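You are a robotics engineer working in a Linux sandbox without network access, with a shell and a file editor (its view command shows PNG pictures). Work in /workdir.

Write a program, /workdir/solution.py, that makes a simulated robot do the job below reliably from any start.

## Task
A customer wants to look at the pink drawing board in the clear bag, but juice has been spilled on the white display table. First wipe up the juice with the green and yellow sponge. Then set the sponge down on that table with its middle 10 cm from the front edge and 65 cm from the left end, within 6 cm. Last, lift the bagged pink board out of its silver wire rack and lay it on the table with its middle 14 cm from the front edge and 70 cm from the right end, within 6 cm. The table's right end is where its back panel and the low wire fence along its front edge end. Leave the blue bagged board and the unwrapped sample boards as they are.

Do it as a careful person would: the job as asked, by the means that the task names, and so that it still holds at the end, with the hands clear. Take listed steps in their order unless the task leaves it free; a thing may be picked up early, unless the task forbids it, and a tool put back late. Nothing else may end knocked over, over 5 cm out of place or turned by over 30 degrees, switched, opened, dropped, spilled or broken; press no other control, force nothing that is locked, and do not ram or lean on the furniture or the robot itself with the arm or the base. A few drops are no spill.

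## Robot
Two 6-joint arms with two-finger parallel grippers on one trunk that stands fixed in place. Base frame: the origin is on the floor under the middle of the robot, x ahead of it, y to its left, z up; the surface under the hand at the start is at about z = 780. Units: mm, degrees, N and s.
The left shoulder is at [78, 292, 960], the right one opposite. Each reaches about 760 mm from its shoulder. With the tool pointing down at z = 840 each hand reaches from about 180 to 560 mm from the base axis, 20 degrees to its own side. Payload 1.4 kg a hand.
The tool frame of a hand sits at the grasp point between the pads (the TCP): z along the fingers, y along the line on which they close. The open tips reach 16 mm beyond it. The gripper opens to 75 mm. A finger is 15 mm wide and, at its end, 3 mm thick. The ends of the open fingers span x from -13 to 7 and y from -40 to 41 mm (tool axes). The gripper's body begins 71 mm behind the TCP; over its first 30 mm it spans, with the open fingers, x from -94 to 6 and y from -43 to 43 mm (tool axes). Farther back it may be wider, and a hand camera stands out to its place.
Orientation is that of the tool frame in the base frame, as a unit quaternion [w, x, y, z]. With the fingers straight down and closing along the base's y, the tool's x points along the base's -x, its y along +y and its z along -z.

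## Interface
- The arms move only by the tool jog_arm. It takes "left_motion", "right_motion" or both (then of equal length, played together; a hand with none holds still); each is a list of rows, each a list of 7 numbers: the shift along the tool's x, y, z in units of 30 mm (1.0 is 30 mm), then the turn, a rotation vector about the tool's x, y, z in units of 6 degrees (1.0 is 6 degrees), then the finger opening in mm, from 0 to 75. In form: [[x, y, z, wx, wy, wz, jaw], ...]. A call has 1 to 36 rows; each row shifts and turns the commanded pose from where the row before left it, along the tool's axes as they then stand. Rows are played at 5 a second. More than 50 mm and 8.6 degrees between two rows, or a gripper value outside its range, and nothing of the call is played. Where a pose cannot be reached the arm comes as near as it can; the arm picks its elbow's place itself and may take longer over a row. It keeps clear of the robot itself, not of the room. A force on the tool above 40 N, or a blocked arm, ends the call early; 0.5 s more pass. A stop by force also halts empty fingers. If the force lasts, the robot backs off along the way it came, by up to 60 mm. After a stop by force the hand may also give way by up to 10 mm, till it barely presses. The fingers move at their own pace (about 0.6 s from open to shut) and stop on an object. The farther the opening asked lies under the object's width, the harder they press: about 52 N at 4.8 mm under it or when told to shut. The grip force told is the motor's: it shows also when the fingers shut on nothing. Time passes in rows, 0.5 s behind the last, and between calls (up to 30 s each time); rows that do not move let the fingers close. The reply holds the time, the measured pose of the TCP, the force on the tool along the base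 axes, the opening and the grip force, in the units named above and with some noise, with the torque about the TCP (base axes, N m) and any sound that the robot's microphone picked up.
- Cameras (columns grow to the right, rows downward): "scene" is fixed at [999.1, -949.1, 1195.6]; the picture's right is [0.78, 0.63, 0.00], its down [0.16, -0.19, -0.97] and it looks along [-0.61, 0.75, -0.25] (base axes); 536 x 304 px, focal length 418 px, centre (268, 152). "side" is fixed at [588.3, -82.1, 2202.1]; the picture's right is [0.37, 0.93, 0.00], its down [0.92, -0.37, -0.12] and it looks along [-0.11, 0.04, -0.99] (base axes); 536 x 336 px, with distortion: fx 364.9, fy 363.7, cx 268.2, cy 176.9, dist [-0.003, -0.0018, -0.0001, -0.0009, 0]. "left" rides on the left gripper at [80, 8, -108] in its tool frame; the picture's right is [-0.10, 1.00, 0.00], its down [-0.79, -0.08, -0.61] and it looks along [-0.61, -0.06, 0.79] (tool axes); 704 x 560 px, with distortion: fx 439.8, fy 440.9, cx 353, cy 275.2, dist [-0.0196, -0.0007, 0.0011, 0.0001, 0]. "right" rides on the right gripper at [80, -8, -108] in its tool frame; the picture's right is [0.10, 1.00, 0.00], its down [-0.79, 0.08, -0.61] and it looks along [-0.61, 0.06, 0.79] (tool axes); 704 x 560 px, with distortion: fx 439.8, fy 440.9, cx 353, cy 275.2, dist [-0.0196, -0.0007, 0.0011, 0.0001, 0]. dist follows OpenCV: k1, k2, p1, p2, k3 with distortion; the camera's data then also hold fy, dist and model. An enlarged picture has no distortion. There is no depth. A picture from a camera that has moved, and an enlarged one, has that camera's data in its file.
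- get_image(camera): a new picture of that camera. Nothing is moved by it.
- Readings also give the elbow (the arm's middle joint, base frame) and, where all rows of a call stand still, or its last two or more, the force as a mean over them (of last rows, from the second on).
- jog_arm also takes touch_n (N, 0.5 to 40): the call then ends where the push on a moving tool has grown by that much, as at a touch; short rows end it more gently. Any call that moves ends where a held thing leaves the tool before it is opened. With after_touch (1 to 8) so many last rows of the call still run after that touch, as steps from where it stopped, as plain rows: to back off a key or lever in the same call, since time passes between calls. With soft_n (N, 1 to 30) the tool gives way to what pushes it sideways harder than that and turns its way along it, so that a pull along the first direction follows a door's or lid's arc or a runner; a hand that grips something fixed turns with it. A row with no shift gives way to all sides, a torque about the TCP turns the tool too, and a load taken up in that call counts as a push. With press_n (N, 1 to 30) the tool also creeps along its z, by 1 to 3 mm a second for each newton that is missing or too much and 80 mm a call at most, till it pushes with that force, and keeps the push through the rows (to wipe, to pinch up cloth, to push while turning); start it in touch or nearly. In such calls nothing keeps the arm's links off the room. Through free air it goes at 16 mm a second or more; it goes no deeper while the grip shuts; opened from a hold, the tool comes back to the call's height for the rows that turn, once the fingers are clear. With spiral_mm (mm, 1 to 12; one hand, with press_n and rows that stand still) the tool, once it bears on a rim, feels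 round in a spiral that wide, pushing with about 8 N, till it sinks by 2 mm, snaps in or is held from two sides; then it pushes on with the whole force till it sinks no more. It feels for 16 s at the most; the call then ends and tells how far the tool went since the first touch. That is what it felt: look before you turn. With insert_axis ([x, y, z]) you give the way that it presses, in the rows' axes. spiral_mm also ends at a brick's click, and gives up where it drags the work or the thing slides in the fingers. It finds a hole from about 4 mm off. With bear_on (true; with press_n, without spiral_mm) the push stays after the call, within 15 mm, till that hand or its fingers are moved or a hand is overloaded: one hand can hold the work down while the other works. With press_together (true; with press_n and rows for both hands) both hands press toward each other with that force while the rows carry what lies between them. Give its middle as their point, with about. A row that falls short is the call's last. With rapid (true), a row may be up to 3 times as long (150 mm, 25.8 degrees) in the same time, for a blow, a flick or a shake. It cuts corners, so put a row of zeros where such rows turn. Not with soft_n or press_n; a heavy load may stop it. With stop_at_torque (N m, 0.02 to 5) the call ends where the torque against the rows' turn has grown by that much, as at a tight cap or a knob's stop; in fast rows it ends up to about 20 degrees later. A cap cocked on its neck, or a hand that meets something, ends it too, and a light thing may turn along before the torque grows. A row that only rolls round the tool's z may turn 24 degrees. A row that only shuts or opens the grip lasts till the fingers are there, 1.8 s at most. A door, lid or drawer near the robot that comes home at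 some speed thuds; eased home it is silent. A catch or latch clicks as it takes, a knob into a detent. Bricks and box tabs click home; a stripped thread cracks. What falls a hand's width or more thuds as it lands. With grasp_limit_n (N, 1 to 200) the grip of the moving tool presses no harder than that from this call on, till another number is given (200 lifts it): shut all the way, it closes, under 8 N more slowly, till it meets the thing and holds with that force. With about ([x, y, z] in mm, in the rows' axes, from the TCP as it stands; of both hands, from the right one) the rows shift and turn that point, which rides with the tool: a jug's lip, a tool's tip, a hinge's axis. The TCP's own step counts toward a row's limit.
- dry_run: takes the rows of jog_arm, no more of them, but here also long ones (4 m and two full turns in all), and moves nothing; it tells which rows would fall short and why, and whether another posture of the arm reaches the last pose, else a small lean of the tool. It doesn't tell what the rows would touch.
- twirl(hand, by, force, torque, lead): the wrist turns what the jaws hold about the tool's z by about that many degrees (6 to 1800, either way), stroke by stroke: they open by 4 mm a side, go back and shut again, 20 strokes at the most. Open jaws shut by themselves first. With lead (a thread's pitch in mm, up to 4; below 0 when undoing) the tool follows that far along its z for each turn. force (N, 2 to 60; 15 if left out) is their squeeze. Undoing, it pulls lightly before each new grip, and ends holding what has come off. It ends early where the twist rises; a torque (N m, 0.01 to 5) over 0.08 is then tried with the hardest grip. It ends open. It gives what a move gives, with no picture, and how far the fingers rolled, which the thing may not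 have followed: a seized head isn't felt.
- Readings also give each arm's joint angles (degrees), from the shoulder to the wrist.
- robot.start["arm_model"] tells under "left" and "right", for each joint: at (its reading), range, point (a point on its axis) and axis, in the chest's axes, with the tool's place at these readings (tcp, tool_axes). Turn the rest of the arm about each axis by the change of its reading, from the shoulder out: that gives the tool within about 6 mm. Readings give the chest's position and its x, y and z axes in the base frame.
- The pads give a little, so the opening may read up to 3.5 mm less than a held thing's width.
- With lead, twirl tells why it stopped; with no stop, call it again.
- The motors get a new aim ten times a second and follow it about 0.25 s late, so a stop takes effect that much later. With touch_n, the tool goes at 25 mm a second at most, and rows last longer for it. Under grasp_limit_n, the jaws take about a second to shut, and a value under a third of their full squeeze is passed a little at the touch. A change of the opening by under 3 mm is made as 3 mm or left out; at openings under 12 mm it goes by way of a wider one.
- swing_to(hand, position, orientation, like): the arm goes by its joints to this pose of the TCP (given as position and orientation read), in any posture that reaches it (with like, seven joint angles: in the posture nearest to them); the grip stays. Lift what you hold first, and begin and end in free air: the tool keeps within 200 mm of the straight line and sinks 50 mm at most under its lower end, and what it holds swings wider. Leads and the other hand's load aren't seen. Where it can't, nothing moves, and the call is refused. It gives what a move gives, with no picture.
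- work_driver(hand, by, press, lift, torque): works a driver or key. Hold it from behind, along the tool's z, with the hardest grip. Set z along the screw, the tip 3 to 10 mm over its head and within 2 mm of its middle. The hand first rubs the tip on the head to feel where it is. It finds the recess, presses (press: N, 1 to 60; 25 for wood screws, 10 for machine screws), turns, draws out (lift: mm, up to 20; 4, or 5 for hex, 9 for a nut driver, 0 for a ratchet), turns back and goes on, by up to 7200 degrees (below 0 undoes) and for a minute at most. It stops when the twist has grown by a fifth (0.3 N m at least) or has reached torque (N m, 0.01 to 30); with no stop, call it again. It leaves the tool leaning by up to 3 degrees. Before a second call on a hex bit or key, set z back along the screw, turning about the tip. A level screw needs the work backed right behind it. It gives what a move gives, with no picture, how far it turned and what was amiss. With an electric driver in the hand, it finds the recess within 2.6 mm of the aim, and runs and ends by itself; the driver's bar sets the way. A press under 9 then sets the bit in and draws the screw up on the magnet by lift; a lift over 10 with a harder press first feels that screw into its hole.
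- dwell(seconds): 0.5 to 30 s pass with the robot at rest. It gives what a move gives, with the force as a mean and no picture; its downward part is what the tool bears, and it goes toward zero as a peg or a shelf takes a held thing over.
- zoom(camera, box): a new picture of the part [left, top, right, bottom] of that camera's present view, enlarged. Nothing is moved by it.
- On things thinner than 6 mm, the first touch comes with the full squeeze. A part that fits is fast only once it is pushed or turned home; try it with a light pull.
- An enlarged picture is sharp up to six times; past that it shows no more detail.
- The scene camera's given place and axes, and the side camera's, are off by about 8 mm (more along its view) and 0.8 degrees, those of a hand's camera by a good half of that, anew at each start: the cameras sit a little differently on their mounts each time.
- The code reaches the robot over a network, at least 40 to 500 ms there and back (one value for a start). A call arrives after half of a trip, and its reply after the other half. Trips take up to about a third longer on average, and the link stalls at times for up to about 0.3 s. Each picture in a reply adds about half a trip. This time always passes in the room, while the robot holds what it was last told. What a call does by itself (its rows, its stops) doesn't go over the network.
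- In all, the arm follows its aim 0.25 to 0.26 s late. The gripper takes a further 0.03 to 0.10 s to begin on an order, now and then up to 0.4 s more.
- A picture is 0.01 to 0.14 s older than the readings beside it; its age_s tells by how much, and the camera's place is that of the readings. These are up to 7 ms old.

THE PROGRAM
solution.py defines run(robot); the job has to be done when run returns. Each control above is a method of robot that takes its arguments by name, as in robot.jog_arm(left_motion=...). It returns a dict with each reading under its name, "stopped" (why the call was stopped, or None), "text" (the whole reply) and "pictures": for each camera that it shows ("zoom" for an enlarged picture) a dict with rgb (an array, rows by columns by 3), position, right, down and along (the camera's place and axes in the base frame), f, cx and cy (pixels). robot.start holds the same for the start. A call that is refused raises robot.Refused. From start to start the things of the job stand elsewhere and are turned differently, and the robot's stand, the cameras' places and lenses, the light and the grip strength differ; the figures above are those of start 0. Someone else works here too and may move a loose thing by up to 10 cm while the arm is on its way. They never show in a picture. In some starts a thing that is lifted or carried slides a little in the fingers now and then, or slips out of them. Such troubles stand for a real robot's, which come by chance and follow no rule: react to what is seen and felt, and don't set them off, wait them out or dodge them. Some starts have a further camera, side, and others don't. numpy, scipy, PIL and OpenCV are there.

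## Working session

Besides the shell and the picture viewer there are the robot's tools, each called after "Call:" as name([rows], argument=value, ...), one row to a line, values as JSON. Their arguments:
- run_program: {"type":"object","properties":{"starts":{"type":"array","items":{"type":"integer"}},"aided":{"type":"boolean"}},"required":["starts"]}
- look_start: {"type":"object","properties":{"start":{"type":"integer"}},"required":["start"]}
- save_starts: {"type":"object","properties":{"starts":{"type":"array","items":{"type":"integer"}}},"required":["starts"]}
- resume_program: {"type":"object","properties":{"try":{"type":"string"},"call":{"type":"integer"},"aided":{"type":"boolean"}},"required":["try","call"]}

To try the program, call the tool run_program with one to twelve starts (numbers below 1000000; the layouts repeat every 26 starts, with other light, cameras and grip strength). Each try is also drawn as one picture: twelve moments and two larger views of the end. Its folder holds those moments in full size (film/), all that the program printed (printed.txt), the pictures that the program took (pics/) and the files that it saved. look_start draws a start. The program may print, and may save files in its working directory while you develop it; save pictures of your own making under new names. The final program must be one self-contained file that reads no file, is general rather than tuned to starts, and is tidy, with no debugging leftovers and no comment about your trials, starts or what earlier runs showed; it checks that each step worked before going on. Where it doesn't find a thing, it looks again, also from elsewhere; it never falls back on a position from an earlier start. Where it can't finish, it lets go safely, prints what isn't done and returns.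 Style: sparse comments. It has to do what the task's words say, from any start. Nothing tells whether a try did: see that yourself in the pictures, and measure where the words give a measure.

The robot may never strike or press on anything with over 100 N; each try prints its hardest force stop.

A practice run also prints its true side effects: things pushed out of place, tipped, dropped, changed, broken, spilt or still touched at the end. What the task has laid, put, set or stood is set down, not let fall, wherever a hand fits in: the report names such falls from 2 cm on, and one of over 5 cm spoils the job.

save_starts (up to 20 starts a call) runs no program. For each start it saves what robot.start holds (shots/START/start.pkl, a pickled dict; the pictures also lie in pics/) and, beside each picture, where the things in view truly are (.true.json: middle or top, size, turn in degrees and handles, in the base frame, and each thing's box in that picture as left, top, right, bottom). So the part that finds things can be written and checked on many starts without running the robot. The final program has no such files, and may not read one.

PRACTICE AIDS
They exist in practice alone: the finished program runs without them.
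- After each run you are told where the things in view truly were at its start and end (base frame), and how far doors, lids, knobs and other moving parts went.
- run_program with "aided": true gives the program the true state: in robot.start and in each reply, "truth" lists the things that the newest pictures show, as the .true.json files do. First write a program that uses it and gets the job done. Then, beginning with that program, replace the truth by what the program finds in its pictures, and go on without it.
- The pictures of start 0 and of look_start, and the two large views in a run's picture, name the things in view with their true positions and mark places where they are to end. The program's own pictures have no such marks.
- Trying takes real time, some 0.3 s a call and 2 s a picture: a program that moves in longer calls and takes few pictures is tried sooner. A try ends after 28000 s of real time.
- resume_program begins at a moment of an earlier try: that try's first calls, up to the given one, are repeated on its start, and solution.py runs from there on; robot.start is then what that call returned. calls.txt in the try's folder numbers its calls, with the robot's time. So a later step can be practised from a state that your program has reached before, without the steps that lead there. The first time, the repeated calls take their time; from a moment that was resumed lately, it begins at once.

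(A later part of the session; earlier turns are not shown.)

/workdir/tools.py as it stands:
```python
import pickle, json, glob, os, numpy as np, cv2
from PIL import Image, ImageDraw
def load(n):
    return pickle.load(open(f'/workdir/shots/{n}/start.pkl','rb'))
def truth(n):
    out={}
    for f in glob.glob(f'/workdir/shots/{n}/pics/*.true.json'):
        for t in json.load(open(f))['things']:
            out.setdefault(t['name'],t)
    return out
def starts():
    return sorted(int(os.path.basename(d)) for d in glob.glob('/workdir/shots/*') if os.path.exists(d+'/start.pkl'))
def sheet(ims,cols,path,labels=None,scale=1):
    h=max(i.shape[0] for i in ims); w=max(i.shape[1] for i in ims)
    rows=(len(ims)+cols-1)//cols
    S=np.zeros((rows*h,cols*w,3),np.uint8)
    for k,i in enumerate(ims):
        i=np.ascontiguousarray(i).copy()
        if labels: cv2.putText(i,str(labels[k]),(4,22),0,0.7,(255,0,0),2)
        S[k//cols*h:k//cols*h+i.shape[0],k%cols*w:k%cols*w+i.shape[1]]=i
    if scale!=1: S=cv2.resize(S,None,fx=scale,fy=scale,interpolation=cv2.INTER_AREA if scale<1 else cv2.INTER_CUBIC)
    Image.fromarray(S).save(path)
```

View /workdir/view/scenes1.png

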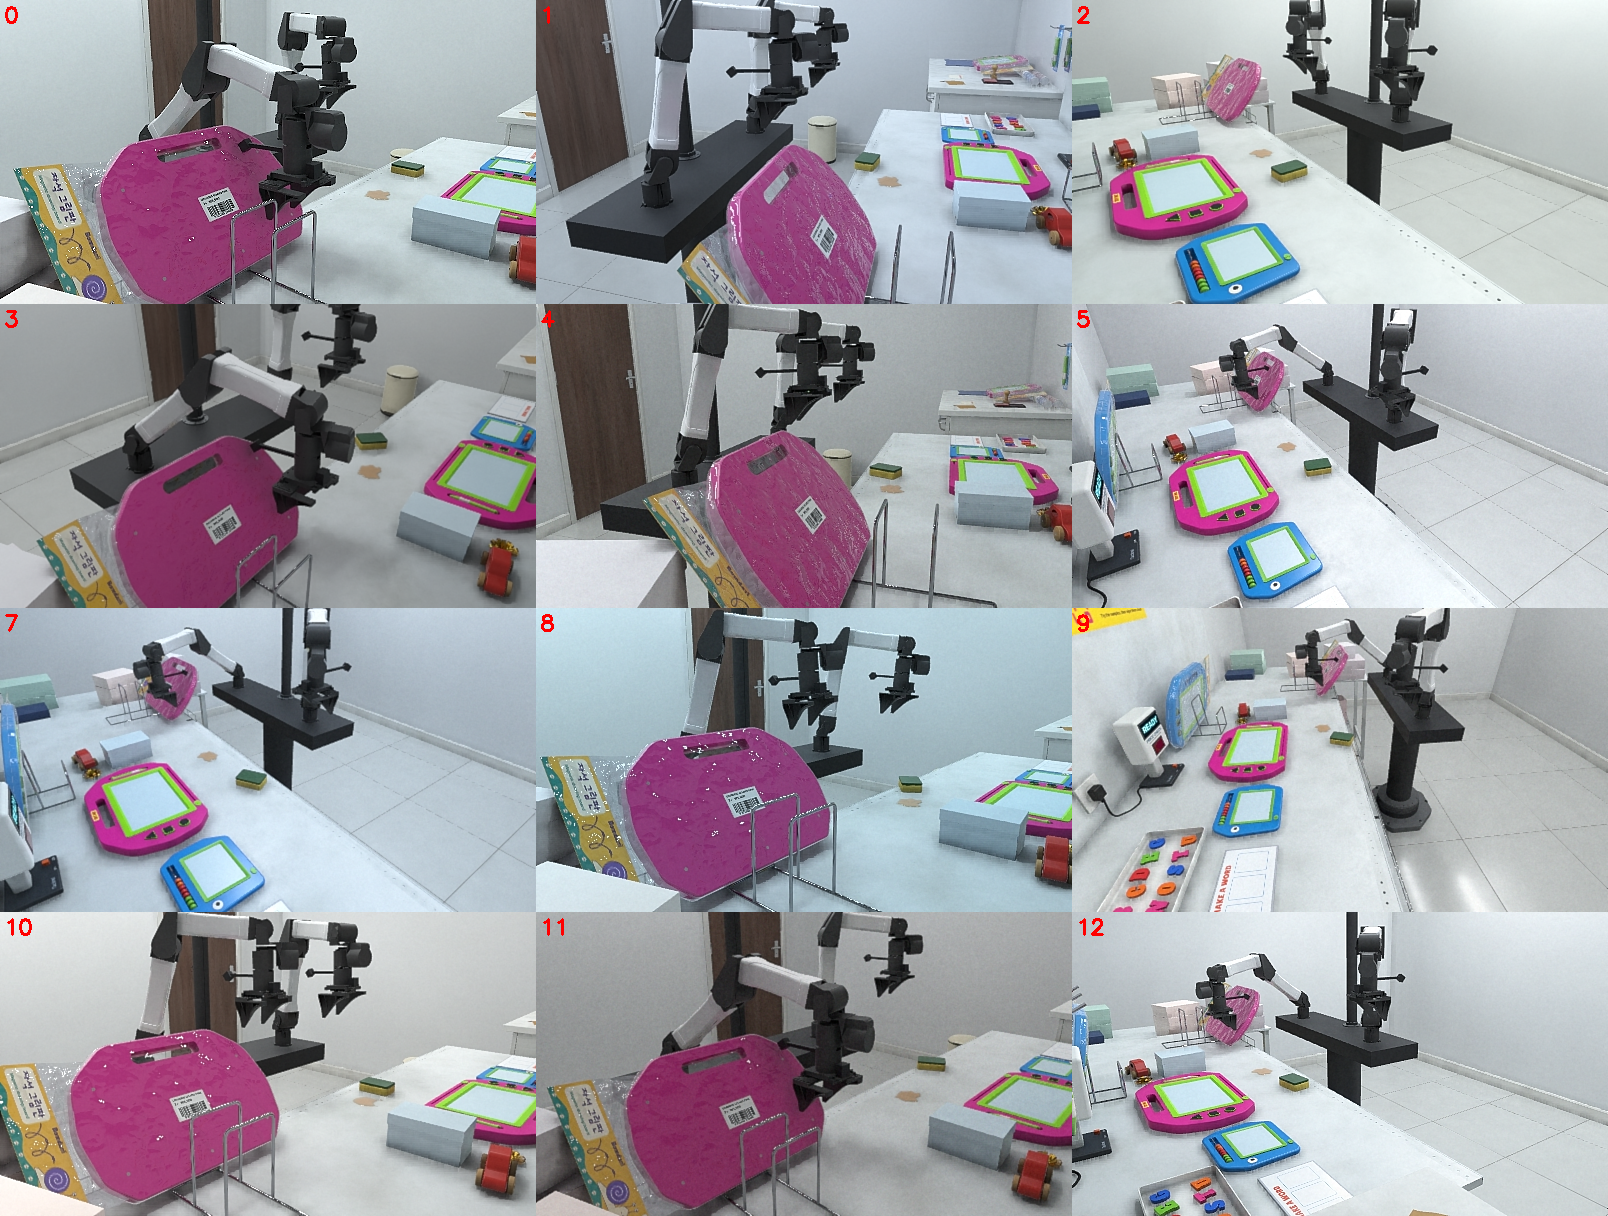

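View /workdir/view/scenes2.png

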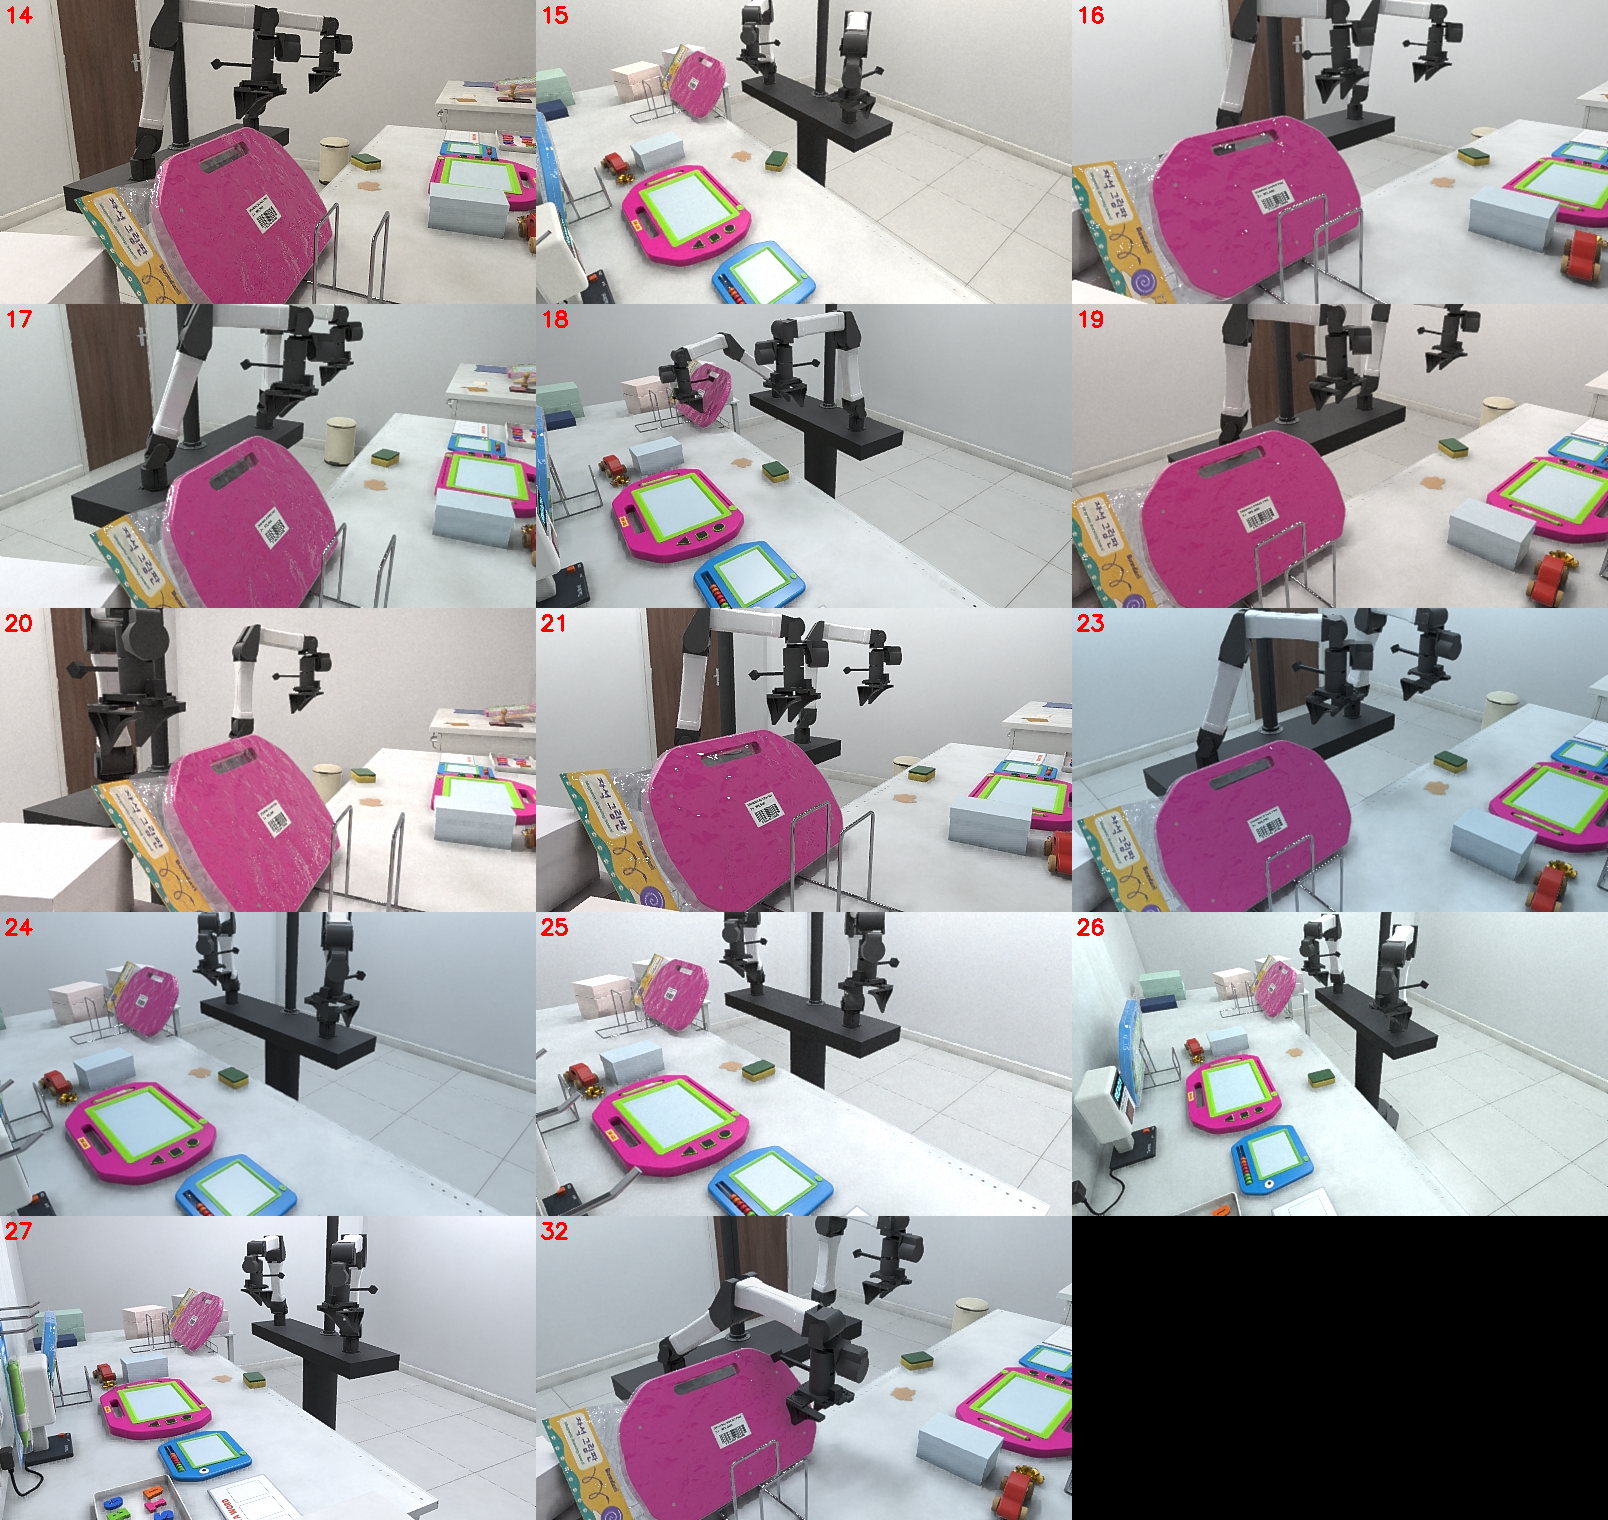

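```bash
cd /workdir; python3 -c "
from tools import *
for n in starts():
    s=load(n); t=truth(n)
    b=t['bagged drawing board']; r=t.get('three-hoop board rack',{})
    print(n,len(s['pictures']),'R',np.round(s['right_position']).astype(int),'tab',t['display table front']['top'][:2],t['display table front']['yaw'],'brd',b['centre'],b['yaw'],b['tilt'],'rack',r.get('centre'),r.get('yaw'),'sp',t['sponge']['centre'][:2], 'scene',s['pictures']['scene']['position'], s['pictures']['side']['position'] if 'side' in s['pictures'] else None)
S=[n for n in starts() if 'side' in load(n)['pictures']]
sheet([load(n)['pictures']['side']['rgb'] for n in S[:12]],3,'view/sides1.png',S[:12])
sheet([load(n)['pictures']['side']['rgb'] for n in S[12:]],3,'view/sides2.png',S[12:])
"
```

```text
0 4 R [ 498 -299  878] tab [535.0, 400.0] -90.0 brd [418.0, -422.0, 908.0] -90.0 128 rack [583.0, -466.0, 864.0] -90.0 sp [493.0, 415.0] scene [ 999.1 -949.1 1195.6] [ 588.3  -82.1 2202.1]
1 4 R [ 260  -79 1018] tab [585.0, 400.0] -90.0 brd [468.0, -422.0, 908.0] -90.0 128 rack None None sp [478.0, 265.0] scene [  642.6 -1058.4  1290.8] [ 828.9  -72.6 2161.6]
2 4 R [ 268  -42 1017] tab [585.0, 400.0] -90.0 brd [468.0, -422.0, 908.0] -90.0 128 rack None None sp [558.0, 373.0] scene [ 969.6 1286.4 1237.3] [ 484.  -104.7 2209. ]
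3 4 R [ 485 -197  888] tab [535.0, 450.0] -90.0 brd [418.0, -372.0, 908.0] -90.0 128 rack [583.0, -416.0, 864.0] -90.0 sp [435.0, 353.0] scene [ 928.3 -841.3 1473.5] [ 773.8  110.  2182. ]
4 4 R [ 262  -74 1018] tab [535.0, 350.0] -90.0 brd [418.0, -472.0, 908.0] -90.0 128 rack None None sp [472.0, 240.0] scene [  651.2 -1122.4  1181.1] [ 575.2   55.6 2224.8]
5 4 R [ 499 -297  875] tab [535.0, 400.0] -90.0 brd [418.0, -422.0, 908.0] -90.0 128 rack [583.0, -466.0, 864.0] -90.0 sp [484.0, 380.0] scene [ 906.5 1237.1 1411.1] [ 530.4 -184.4 2184.8]
7 4 R [ 486 -196  888] tab [535.0, 450.0] -90.0 brd [419.0, -380.0, 908.0] -90.0 128 rack [585.0, -416.0, 864.0] -89.0 sp [476.0, 465.0] scene [ 970.  1256.4 1417.4] [ 343.    26.1 2225.6]
8 4 R [ 264  -63 1018] tab [535.0, 400.0] -90.0 brd [418.0, -422.0, 908.0] -90.0 128 rack None None sp [442.0, 285.0] scene [1039.4 -933.5 1156.4] [ 283.2 -104.  2201.9]
9 4 R [ 486 -197  886] tab [535.0, 450.0] -90.0 brd [418.0, -372.0, 908.0] -90.0 128 rack [583.0, -416.0, 864.0] -90.0 sp [436.0, 346.0] scene [ 559.1 1391.  1391.8] [ 288.4   61.8 2220.9]
10 4 R [ 263  -69 1019] tab [535.0, 400.0] -90.0 brd [418.0, -422.0, 908.0] -90.0 128 rack None None sp [489.0, 256.0] scene [1087.9 -894.7 1203.4] [ 561.4   20.6 2220.5]
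11 4 R [ 485 -196  888] tab [535.0, 450.0] -90.0 brd [418.0, -372.0, 908.0] -90.0 128 rack [583.0, -416.0, 864.0] -90.0 sp [438.0, 474.0] scene [1071.7 -837.5 1284.3] [ 285.4  164.7 2227.8]
12 4 R [ 486 -196  888] tab [535.0, 450.0] -90.0 brd [418.0, -372.0, 908.0] -90.0 128 rack [583.0, -416.0, 864.0] -90.0 sp [484.0, 416.0] scene [1088.6 1641.3 1293.9] [ 360.6  136.4 2232.6]
14 4 R [ 254 -102 1019] tab [585.0, 350.0] -90.0 brd [468.0, -472.0, 908.0] -90.0 128 rack None None sp [506.0, 294.0] scene [  797.9 -1096.3  1200. ] [ 504.6  256.8 2226. ]
15 4 R [ 259  -80 1018] tab [535.0, 400.0] -90.0 brd [418.0, -422.0, 908.0] -90.0 128 rack None None sp [437.0, 287.0] scene [1026.4 1143.  1476.2] [ 225.8  -21.6 2208.9]
16 4 R [ 266  -60 1018] tab [585.0, 350.0] -90.0 brd [468.0, -472.0, 908.0] -90.0 128 rack None None sp [545.0, 333.0] scene [1100.6 -956.6 1247.1] [ 761.6  511.5 2131.7]
17 4 R [ 270  -54 1019] tab [535.0, 400.0] -90.0 brd [418.0, -422.0, 908.0] -90.0 128 rack None None sp [495.0, 359.0] scene [  727.6 -1030.9  1292.9] [  85.7  250.3 2187.6]
18 4 R [ 499 -299  878] tab [535.0, 400.0] -90.0 brd [418.0, -422.0, 908.0] -90.0 128 rack [583.0, -466.0, 864.0] -90.0 sp [462.0, 313.0] scene [ 994.3 1209.9 1368.1] [ 327.8  -96.4 2207.5]
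19 4 R [ 258  -95 1018] tab [535.0, 350.0] -90.0 brd [418.0, -472.0, 908.0] -90.0 128 rack None None sp [439.0, 331.0] scene [1080.8 -887.4 1393.6] [ 150.5  -60.7 2196.6]
20 4 R [ 237 -463 1035] tab [585.0, 450.0] -90.0 brd [468.0, -372.0, 908.0] -90.0 128 rack [633.0, -416.0, 864.0] -90.0 sp [486.0, 455.0] scene [  760.9 -1011.1  1154.1] [ 771.  -189.8 2130.9]
21 4 R [ 254 -100 1018] tab [585.0, 350.0] -90.0 brd [468.0, -472.0, 908.0] -90.0 128 rack None None sp [531.0, 341.0] scene [  942.1 -1049.7  1186.4] [ 335.2 -193.2 2193.4]
23 4 R [ 271  -41 1017] tab [535.0, 450.0] -90.0 brd [418.0, -372.0, 908.0] -90.0 128 rack None None sp [464.0, 349.0] scene [1052.2 -781.2 1453.9] [ 397.7  674.3 2145.3]
24 4 R [ 255  -96 1019] tab [535.0, 350.0] -90.0 brd [418.0, -472.0, 908.0] -90.0 128 rack None None sp [464.0, 233.0] scene [1090.  1096.  1378.3] [ 349.5  289.7 2220.5]
25 4 R [ 261  -77 1018] tab [535.0, 400.0] -90.0 brd [418.0, -422.0, 908.0] -90.0 128 rack None None sp [480.0, 266.0] scene [1104.8 1146.7 1353.8] [  39.3  -42.6 2162.1]
26 4 R [ 265  -66 1018] tab [535.0, 400.0] -90.0 brd [418.0, -422.0, 908.0] -90.0 128 rack None None sp [493.0, 415.0] scene [ 837.2 1252.9 1442.4] [ 724.4  230.9 2196.1]
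27 4 R [ 257  -90 1018] tab [585.0, 400.0] -90.0 brd [468.0, -422.0, 908.0] -90.0 128 rack None None sp [478.0, 265.0] scene [1093.4 1604.5 1314.5] [ 193.  -271.8 2130.3]
32 4 R [ 484 -192  888] tab [535.0, 450.0] -90.0 brd [417.0, -377.0, 908.0] -91.0 128 rack [583.0, -416.0, 864.0] -90.0 sp [435.0, 393.0] scene [1071.6 -781.7 1449.9] [ 772.2    8.2 2176. ]
```

View /workdir/view/sides1.png

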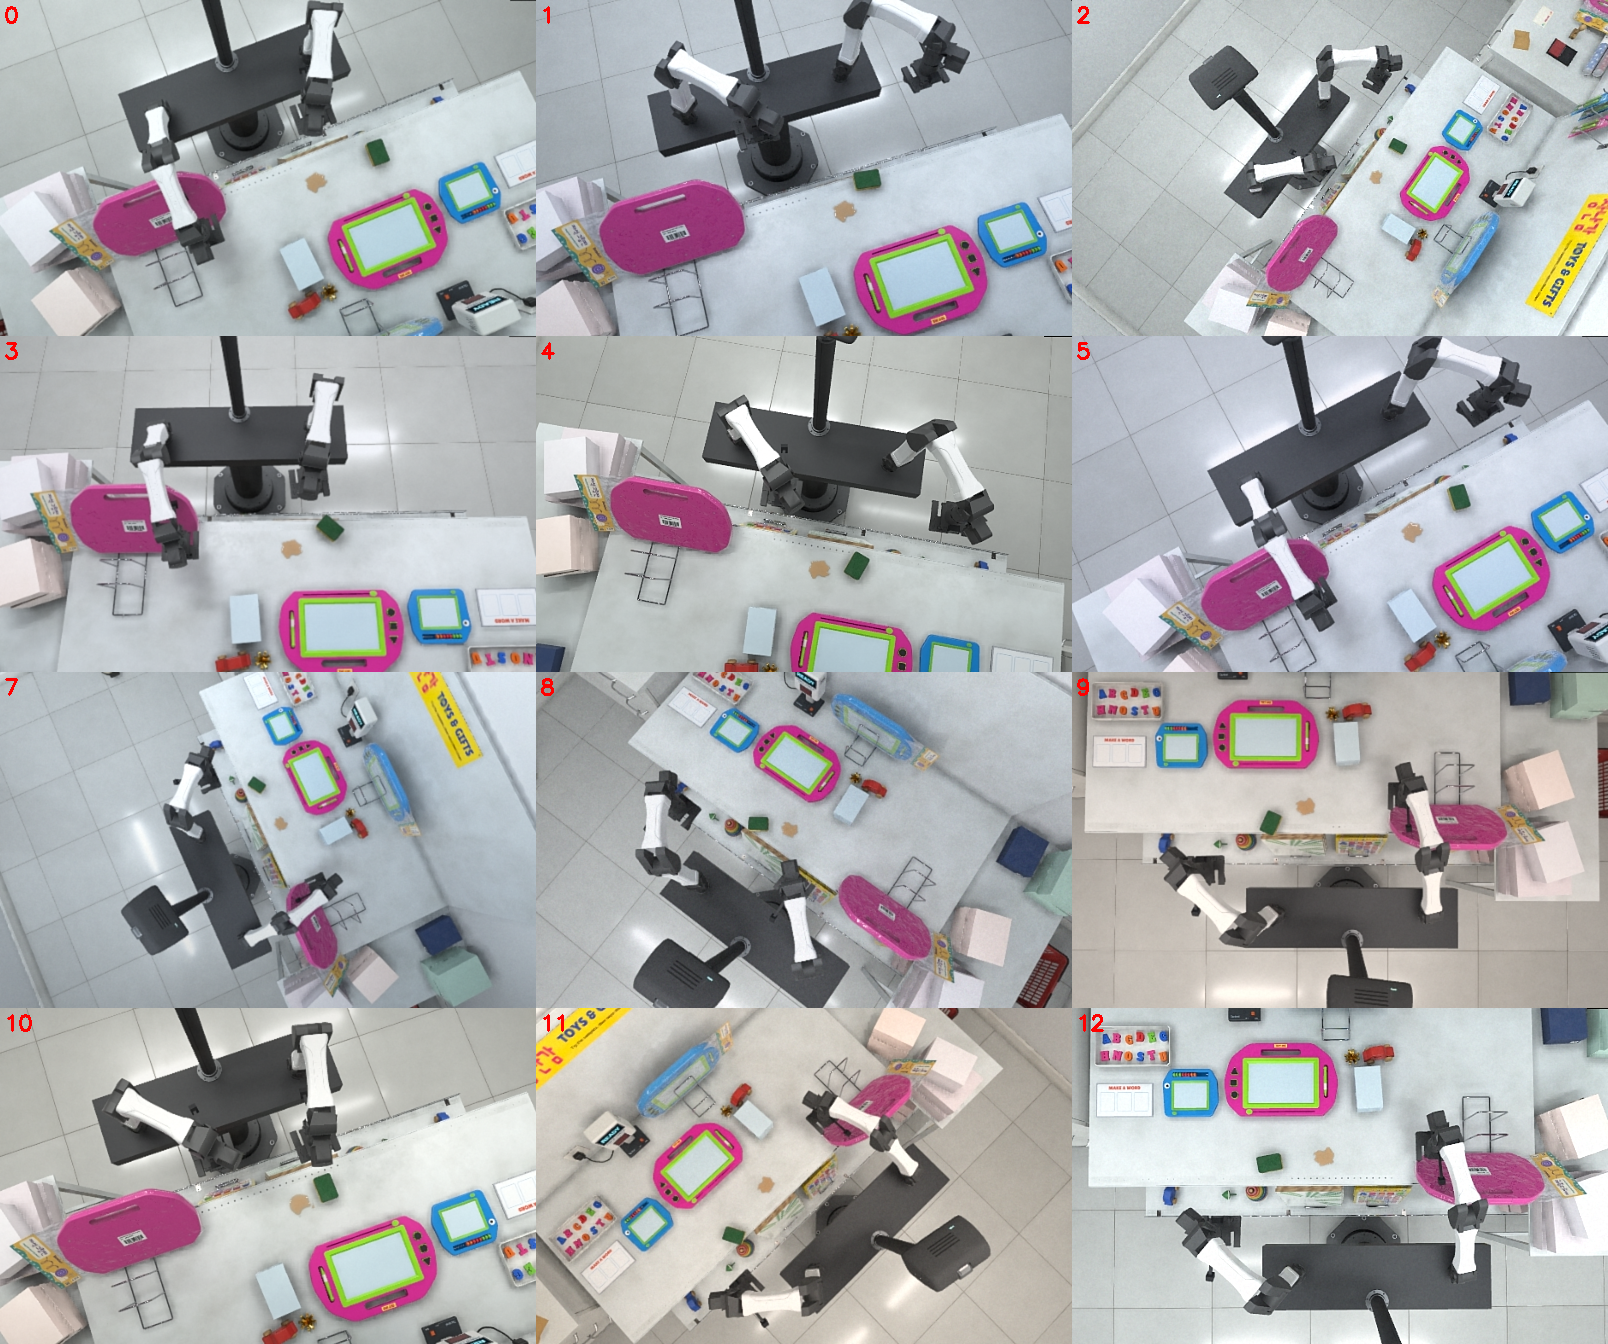

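Call:
look_start(start=9)

```text
clock: 0.0
left_position: [202.7, 509.0, 1018.3]
left_orientation: [-0.001, -0.001, 1.0, 0.008]
left_ft_force: [-0.6, -0.3, -0.9]
left_moment: [0.01, 0.0, 0.02]
left_width: 75.0
left_gripper_force: 0.0
left_joint angles: [-47.9, 1.8, 0.0, 94.1, 83.5, 90.7, -47.7]
left_elbow: [79.2, 321.1, 1223.9]
right_position: [486.0, -197.4, 885.5]
right_orientation: [0.005, -0.003, 1.0, -0.002]
right_ft_force: [0.4, -0.1, -0.7]
right_moment: [0.03, -0.02, -0.02]
right_width: 75.0
right_gripper_force: 0.1
right_joint angles: [12.4, 51.5, 0.0, 51.8, 76.2, 90.3, 12.1]
right_elbow: [281.1, -251.1, 1124.0]
chest position: [0.0, -0.2, 960.0]
chest axes: [[1.0, 0.0, 0.0], [0.0, 1.0, 0.0], [0.0, 0.0, 1.0]]
pictures: runs/003_start9/pics/000_scene.png, runs/003_start9/pics/000_right.png, runs/003_start9/pics/000_left.png, runs/003_start9/pics/000_side.png
```

View /workdir/runs/003_start9/pics/000_side.png

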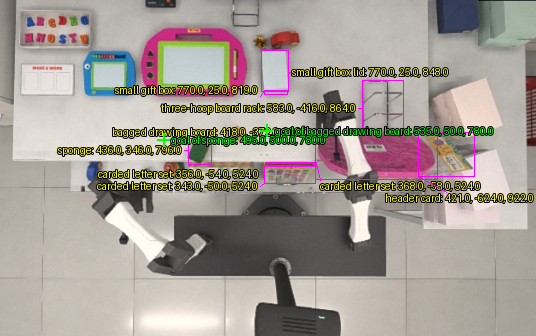

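```bash
cd /workdir; cat >> tools.py <<'E'
def project(p,P):
    P=np.asarray(P,float); d=P-p['position']
    z=d@p['along']; x=d@p['right']/z; y=d@p['down']/z
    if 'dist' in p and p['dist'] is not None:
        k1,k2,p1,p2,k3=p['dist']; r=x*x+y*y; g=1+k1*r+k2*r*r+k3*r**3
        x,y=x*g+2*p1*x*y+p2*(r+2*x*x), y*g+p1*(r+2*y*y)+2*p2*x*y
    return np.stack([p['cx']+p['f']*x,p['cy']+p.get('fy',p['f'])*y],-1),z
def ortho(p,x0,x1,y0,y1,z=780,res=1.5,grid=100):
    xs=np.arange(x1,x0,-res); ys=np.arange(y1,y0,-res)
    X,Y=np.meshgrid(xs,ys,indexing='ij')
    uv,d=project(p,np.stack([X,Y,np.full_like(X,z)],-1))
    uv[d<=0]=-10
    im=cv2.remap(p['rgb'],uv[...,0].astype('f4'),uv[...,1].astype('f4'),cv2.INTER_CUBIC)
    if grid:
        for x in range(int(np.ceil(x0/grid))*grid,int(x1),grid):
            r=int((x1-x)/res); cv2.putText(im,str(x),(0,r),0,0.4,(255,0,0),1)
            for y in range(int(np.ceil(y0/grid))*grid,int(y1),grid):
                c=int((y1-y)/res); cv2.drawMarker(im,(c,r),(255,0,0),cv2.MARKER_CROSS,5)
        for y in range(int(np.ceil(y0/grid))*grid,int(y1),grid):
            cv2.putText(im,str(y),(int((y1-y)/res)-10,12),0,0.4,(255,0,0),1)
    return im
E
python3 -c "
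from tools import *
sheet([ortho(load(n)['pictures']['side'],100,1300,-1100,1300) for n in [8,26]],1,'view/o.png')
"
```

```text
(no output)
```

View /workdir/view/o.png

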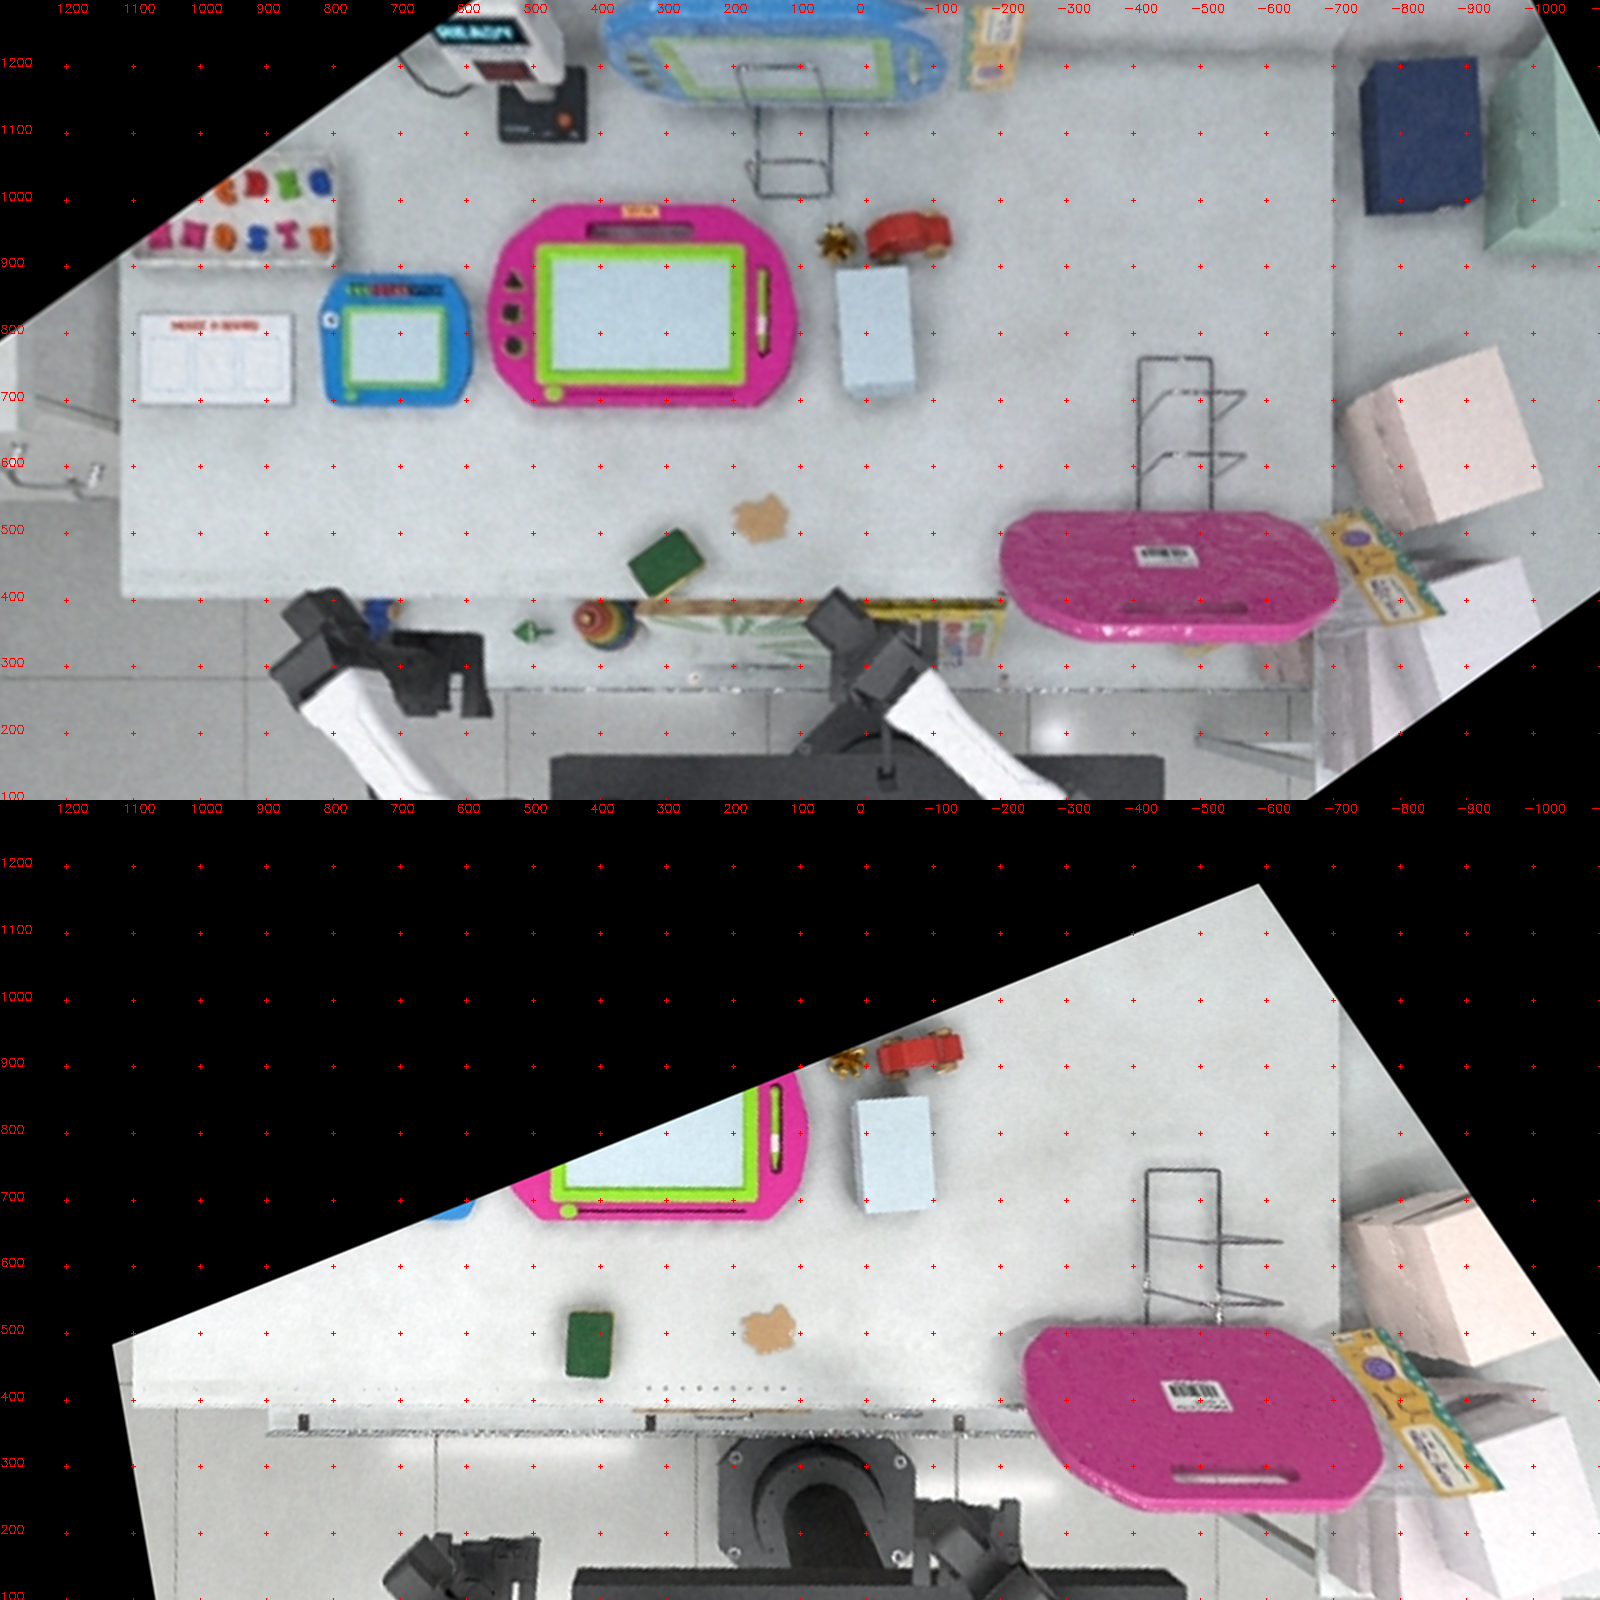

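```bash
cd /workdir; cat > kin.py <<'E'
import numpy as np
from scipy.spatial.transform import Rotation as Rot
from scipy.optimize import least_squares
class Kin:
    def __init__(s,start,side):
        m=start['arm_model'][side]
        s.idx=[0,1,3,4,5,6]
        s.at=np.array(m['at'])[s.idx]; s.rng=np.array(m['range'])[s.idx]
        s.pt=np.array(m['point'])[s.idx]+np.array(start['chest position']); s.ax=np.array(m['axis'])[s.idx]
        s.ax/=np.linalg.norm(s.ax,axis=1)[:,None]
        s.tcp=np.array(m['tcp'])+np.array(start['chest position']); s.R=np.array(m['tool_axes']).T
    def fk(s,q,pts=False):
        R=np.eye(3); t=np.zeros(3); P=[]
        for a,p,d in zip(s.ax,s.pt,np.radians(np.array(q)-s.at)):
            P.append(R@p+t)
            r=Rot.from_rotvec(a*d).as_matrix()
            t=R@(p-r@p)+t; R=R@r
        if pts: return R@s.tcp+t,R@s.R,np.array(P)
        return R@s.tcp+t,R@s.R
    def ik(s,p,R,q0=None,tries=1,seed=0):
        best=None; rs=np.random.RandomState(seed)
        for k in range(tries):
            q=np.clip(s.at if q0 is None else q0,s.rng[:,0]+.01,s.rng[:,1]-.01) if k==0 else rs.uniform(s.rng[:,0],s.rng[:,1])
            def f(q):
                a,b=s.fk(q); return np.r_[a-p,300*Rot.from_matrix(b@R.T).as_rotvec()]
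            r=least_squares(f,q,bounds=(s.rng[:,0],s.rng[:,1]),xtol=1e-6,ftol=1e-6)
            if best is None or r.cost<best.cost-1e-3: best=r
            if best.cost<1e-3: break
        return best.x,np.linalg.norm(best.fun[:3]),np.degrees(np.linalg.norm(best.fun[3:])/300)
def frame(z,y):
    z=np.array(z,float); z/=np.linalg.norm(z); y=np.array(y,float); y-=z*(y@z); y/=np.linalg.norm(y)
    return np.c_[np.cross(y,z),y,z]
E
python3 -c "
from tools import *; from kin import *
np.set_printoptions(precision=0,suppress=True,linewidth=200)
s=load(0); K=Kin(s,'right'); KL=Kin(s,'left')
for n in [1,3,20]:
    t=load(n); q=np.array(t['right_joint angles'])[K.idx]; print(K.fk(q)[0],t['right_position'])
for dx,dy in [(0,-50),(0,0),(0,50),(50,-50),(50,50)]:
  print('stand',dx,dy)
  for sg in (1,-1):
    a=np.radians(38); z=np.array([np.sin(a),0,-np.cos(a)]); y=sg*np.array([np.cos(a),0,np.sin(a)])
    c=np.array([418+dx,-422+dy,908]); p=c-z*(145-25)
    R=frame(z,y)
    print(' grasp',sg,p,K.ik(p,R,tries=4),' pre',K.ik(p-z*70,R,tries=4)[1:], 'lift',K.ik(p+[0,0,60],R,tries=4))
    for ang in (90,80,70):
      a=np.radians(ang); z=np.array([np.sin(a),0,-np.cos(a)]); y=sg*np.array([np.cos(a),0,np.sin(a)]); R=frame(z,y)
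      p=np.array([385+dx,-20+dy,798+266*np.cos(a)])
      r=K.ik(p,R,tries=4); print('    lay',ang,p,r, K.fk(r[0],True)[2][3:].ravel())
"

```

```text
[ 260.  -79. 1018.] [260.0, -78.8, 1017.8]
[ 485. -197.  888.] [485.2, -197.2, 888.3]
[ 237. -463. 1035.] [237.1, -463.2, 1034.8]
stand 0 -50
 grasp 1 [ 344. -472. 1003.] (array([-50.,  -5., 114.,  44.,  62.,  47.]), np.float64(1.4039288811578067e-12), np.float64(4.747489684666753e-14))  pre (np.float64(3.2155493553843715e-13), np.float64(7.57562084483982e-15)) lift (array([-50.,  -5., 100.,  58.,  62.,  47.]), np.float64(5.476473276989747e-12), np.float64(1.6335558442867026e-13))
    lay 90 [385. -70. 798.] (array([ 55.,  52., 146., -88., 149., 106.]), np.float64(31.78946198317685), np.float64(11.556993437288295)) [ 179. -129.  871.  227.  -60.  883.  253.  -75.  839.]
    lay 80 [385. -70. 844.] (array([ 50.,  41., 155., -88., 139., 104.]), np.float64(6.706489568439433), np.float64(2.0565501881614408)) [ 178. -161.  907.  231.  -98.  921.  257. -108.  876.]
    lay 70 [385. -70. 889.] (array([ 48.,  16., 156., -53., 134., 111.]), np.float64(5.796914039811764e-13), np.float64(1.0963324940070519e-13)) [ 185. -162.  981.  241. -100.  981.  262. -114.  934.]
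 grasp -1 [ 344. -472. 1003.] (array([ -34.,  -20.,  127.,   40.,   70., -118.]), np.float64(1.8898997783746523), np.float64(0.39923067066395396))  pre (np.float64(14.333663147891087), np.float64(2.702629907742532)) lift (array([ -34.,  -19.,  112.,   54.,   70., -118.]), np.float64(1.889900185254479), np.float64(0.3992306148745968))
    lay 90 [385. -70. 798.] (array([ 61.,  61., 130., -88., 153., -79.]), np.float64(14.302201148490719), np.float64(6.246045914209839)) [188. -70. 838. 227.   1. 860. 258.  -8. 818.]
    lay 80 [385. -70. 844.] (array([ 60.,  45., 139., -75., 148., -74.]), np.float64(7.978354032967558e-13), np.float64(2.8950291805364396e-14)) [186. -86. 897. 228. -15. 910. 256. -26. 867.]
    lay 70 [385. -70. 889.] (array([ 58.,  24., 138., -37., 143., -61.]), np.float64(2.5509968591355658e-11), np.float64(5.560105588988332e-13)) [197. -78. 988. 241.  -7. 978. 262. -26. 934.]
stand 0 0
 grasp 1 [ 344. -422. 1003.] (array([-42., -14., 122.,  42.,  65.,  54.]), np.float64(1.3923737144427707e-13), np.float64(1.2846224644770578e-14))  pre (np.float64(3.639754730461873e-13), np.float64(1.7901584554611556e-14)) lift (array([-42., -13., 108.,  55.,  65.,  54.]), np.float64(3.683874580478835e-13), np.float64(7.166410893104397e-15))
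    lay 90 [385. -20. 798.] (array([ 59.,  57., 138., -88., 152., 104.]), np.float64(20.972747582633424), np.float64(8.544382689420393)) [182. -96. 852. 224. -26. 869. 253. -37. 826.]
    lay 80 [385. -20. 844.] (array([ 56.,  45., 147., -84., 144., 104.]), np.float64(9.072610323330966e-11), np.float64(2.7250014772013693e-11)) [ 181. -122.  895.  228.  -54.  911.  256.  -64.  867.]
    lay 70 [385. -20. 889.] (array([ 54.,  20., 146., -44., 140., 116.]), np.float64(9.938190846455737e-10), np.float64(3.702796159117777e-10)) [ 192. -115.  985.  241.  -47.  979.  262.  -64.  934.]
 grasp -1 [ 344. -422. 1003.] (array([ -23.,  -26.,  131.,   40.,   76., -109.]), np.float64(2.071651571985992e-09), np.float64(4.004186358201538e-10))  pre (np.float64(8.244014578984783e-11), np.float64(1.5050042480822045e-11)) lift (array([ -23.,  -25.,  116.,   53.,   76., -109.]), np.float64(2.4116620165382783e-13), np.float64(2.675060620562817e-14))
    lay 90 [385. -20. 798.] (array([ 64.,  66., 120., -88., 155., -83.]), np.float64(6.902407811973699), np.float64(3.3100405839791636)) [189. -33. 820. 223.  38. 849. 256.  32. 808.]
    lay 80 [385. -20. 844.] (array([ 64.,  47., 128., -64., 152., -71.]), np.float64(3.06111178766429e-13), np.float64(1.6507248212536026e-14)) [191. -38. 900. 228.  37. 910. 256.  24. 867.]
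    lay 70 [385. -20. 889.] (array([ 62.,  30., 126., -27., 146., -57.]), np.float64(2.2737367544323206e-13), np.float64(1.4707849933419266e-14)) [202. -28. 992. 240.  46. 977. 262.  24. 934.]
stand 0 50
 grasp 1 [ 344. -372. 1003.] (array([-32., -22., 128.,  41.,  71.,  63.]), np.float64(1.4301514994950963e-12), np.float64(5.3775261216493e-14))  pre (np.float64(4.566264069238474e-12), np.float64(4.929183783121892e-13)) lift (array([-32., -21., 113.,  54.,  71.,  63.]), np.float64(9.992161171366517e-13), np.float64(1.7888580475258548e-13))
    lay 90 [385.  30. 798.] (array([ 62.,  62., 128., -88., 154., 100.]), np.float64(12.312773661375399), np.float64(5.554666924193477)) [186. -61. 834. 223.  10. 857. 254.   2. 816.]
    lay 80 [385.  30. 844.] (array([ 61.,  45., 137., -72., 149., 107.]), np.float64(2.9884721307314328e-12), np.float64(9.624220539814998e-14)) [187. -75. 898. 228.  -2. 910. 256. -14. 867.]
    lay 70 [385.  30. 889.] (array([ 59.,  25., 136., -37., 143., 118.]), np.float64(2.3804637641228106), np.float64(0.9508524522832142)) [199. -69. 986. 242.   2. 977. 264. -16. 933.]
 grasp -1 [ 344. -372. 1003.] (array([ -9., -30., 133.,  40.,  85., -97.]), np.float64(5.271441804947985e-13), np.float64(3.72593491088957e-14))  pre (np.float64(1.8133757136237373e-10), np.float64(2.901582862654411e-11)) lift (array([ -9., -29., 119.,  52.,  85., -97.]), np.float64(2.3437142008433856e-13), np.float64(4.604381574394424e-14))
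    lay 90 [385.  30. 798.] (array([ 67.,  71., 108., -88., 157., -89.]), np.float64(0.9160262859547872), np.float64(0.45779233450390416)) [190.   7. 801. 220.  76. 839. 254.  75. 799.]
    lay 80 [385.  30. 844.] (array([ 67.,  51., 116., -52., 155., -68.]), np.float64(3.863680255555307e-12), np.float64(4.914690993428558e-13)) [194.  12. 903. 228.  89. 909. 256.  74. 867.]
    lay 70 [385.  30. 889.] (array([ 66.,  36., 112., -17., 149., -53.]), np.float64(1.7053025658242404e-13), np.float64(3.0184085765350875e-14)) [206.  23. 995. 240.  98. 975. 262.  74. 934.]
stand 50 -50
 grasp 1 [ 394. -472. 1003.] (array([-43.,   2., 108.,  41.,  65.,  54.]), np.float64(2.6230673874497397e-10), np.float64(2.4762025219160398e-11))  pre (np.float64(1.9493232002198792e-12), np.float64(1.822913909660293e-13)) lift (array([-43.,   2.,  94.,  54.,  65.,  54.]), np.float64(2.3833734466616536e-11), np.float64(2.4489635681808964e-12))
    lay 90 [435. -70. 798.] (array([ 45.,  54., 138., -88., 137., 100.]), np.float64(31.61357774580957), np.float64(10.315040537117717)) [ 231. -132.  863.  289.  -74.  883.  316.  -83.  839.]
    lay 80 [435. -70. 844.] (array([ 42.,  45., 148., -88., 131.,  99.]), np.float64(2.6611033316804975), np.float64(0.7878290262035392)) [ 219. -159.  895.  280. -105.  915.  307. -112.  871.]
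    lay 70 [435. -70. 889.] (array([ 40.,  21., 148., -53., 128., 106.]), np.float64(5.683079822077434e-11), np.float64(3.805562237492139e-12)) [ 228. -157.  978.  292. -103.  981.  312. -114.  934.]
 grasp -1 [ 394. -472. 1003.] (array([ -29.,  -10.,  120.,   36.,   73., -113.]), np.float64(3.979039320256561e-13), np.float64(1.927246559516732e-14))  pre (np.float64(0.15046184544452923), np.float64(0.03235881537698226)) lift (array([ -29.,  -10.,  106.,   50.,   73., -113.]), np.float64(2.898457019905882e-13), np.float64(2.644606554615598e-14))
    lay 90 [435. -70. 798.] (array([ 53.,  63., 123., -88., 145., -83.]), np.float64(13.496429018712487), np.float64(5.102188774632112)) [232. -69. 829. 280.  -6. 857. 311. -11. 815.]
    lay 80 [435. -70. 844.] (array([ 52.,  47., 132., -74., 141., -77.]), np.float64(3.639754730461873e-13), np.float64(4.843735756257568e-14)) [228. -82. 894. 278. -17. 911. 306. -26. 867.]
    lay 70 [435. -70. 889.] (array([ 51.,  28., 131., -39., 137., -67.]), np.float64(1.2453769102311665e-12), np.float64(2.028664882683327e-13)) [239. -76. 983. 291. -10. 980. 312. -26. 934.]
stand 50 50
 grasp 1 [ 394. -372. 1003.] (array([-27., -12., 121.,  36.,  74.,  69.]), np.float64(3.683874580478835e-13), np.float64(1.0594389302619189e-13))  pre (np.float64(1.2924848534683034e-12), np.float64(1.466104664692561e-14)) lift (array([-27., -12., 107.,  49.,  74.,  69.]), np.float64(3.06111178766429e-13), np.float64(1.8936129006242445e-14))
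    lay 90 [435.  30. 798.] (array([ 55.,  64., 121., -88., 146.,  96.]), np.float64(11.719889072319626), np.float64(4.421380511667808)) [230. -61. 825. 276.   3. 855. 308.  -2. 813.]
    lay 80 [435.  30. 844.] (array([ 54.,  48., 130., -71., 142., 103.]), np.float64(3.06111178766429e-13), np.float64(4.585089806533864e-14)) [229. -71. 894. 278.  -5. 911. 306. -14. 867.]
    lay 70 [435.  30. 889.] (array([ 53.,  30., 129., -37., 138., 114.]), np.float64(1.8230530626203632e-09), np.float64(8.548936645267692e-10)) [240. -64. 984. 291.   2. 980. 312. -14. 934.]
 grasp -1 [ 394. -372. 1003.] (array([ -7., -18., 126.,  34.,  86., -95.]), np.float64(2.666192676669783e-13), np.float64(4.9611046027188417e-14))  pre (np.float64(4.0990372275064023e-13), np.float64(2.1282513157641458e-14)) lift (array([ -7., -18., 112.,  48.,  86., -95.]), np.float64(2.5421149729252077e-13), np.float64(9.074265673130104e-15))
    lay 90 [435.  30. 798.] (array([ 61.,  73., 102., -85., 151., -90.]), np.float64(6.12222357532858e-13), np.float64(1.9022664574261107e-14)) [233.   9. 798. 269.  74. 838. 304.  74. 798.]
    lay 80 [435.  30. 844.] (array([ 61.,  54., 110., -54., 149., -73.]), np.float64(5.796914039811764e-13), np.float64(3.961293872014564e-14)) [237.  13. 898. 278.  86. 910. 306.  74. 867.]
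    lay 70 [435.  30. 889.] (array([ 60.,  40., 107., -21., 144., -60.]), np.float64(9.713407672867936e-13), np.float64(1.460654738018278e-14)) [248.  22. 989. 291.  94. 978. 312.  74. 934.]
```

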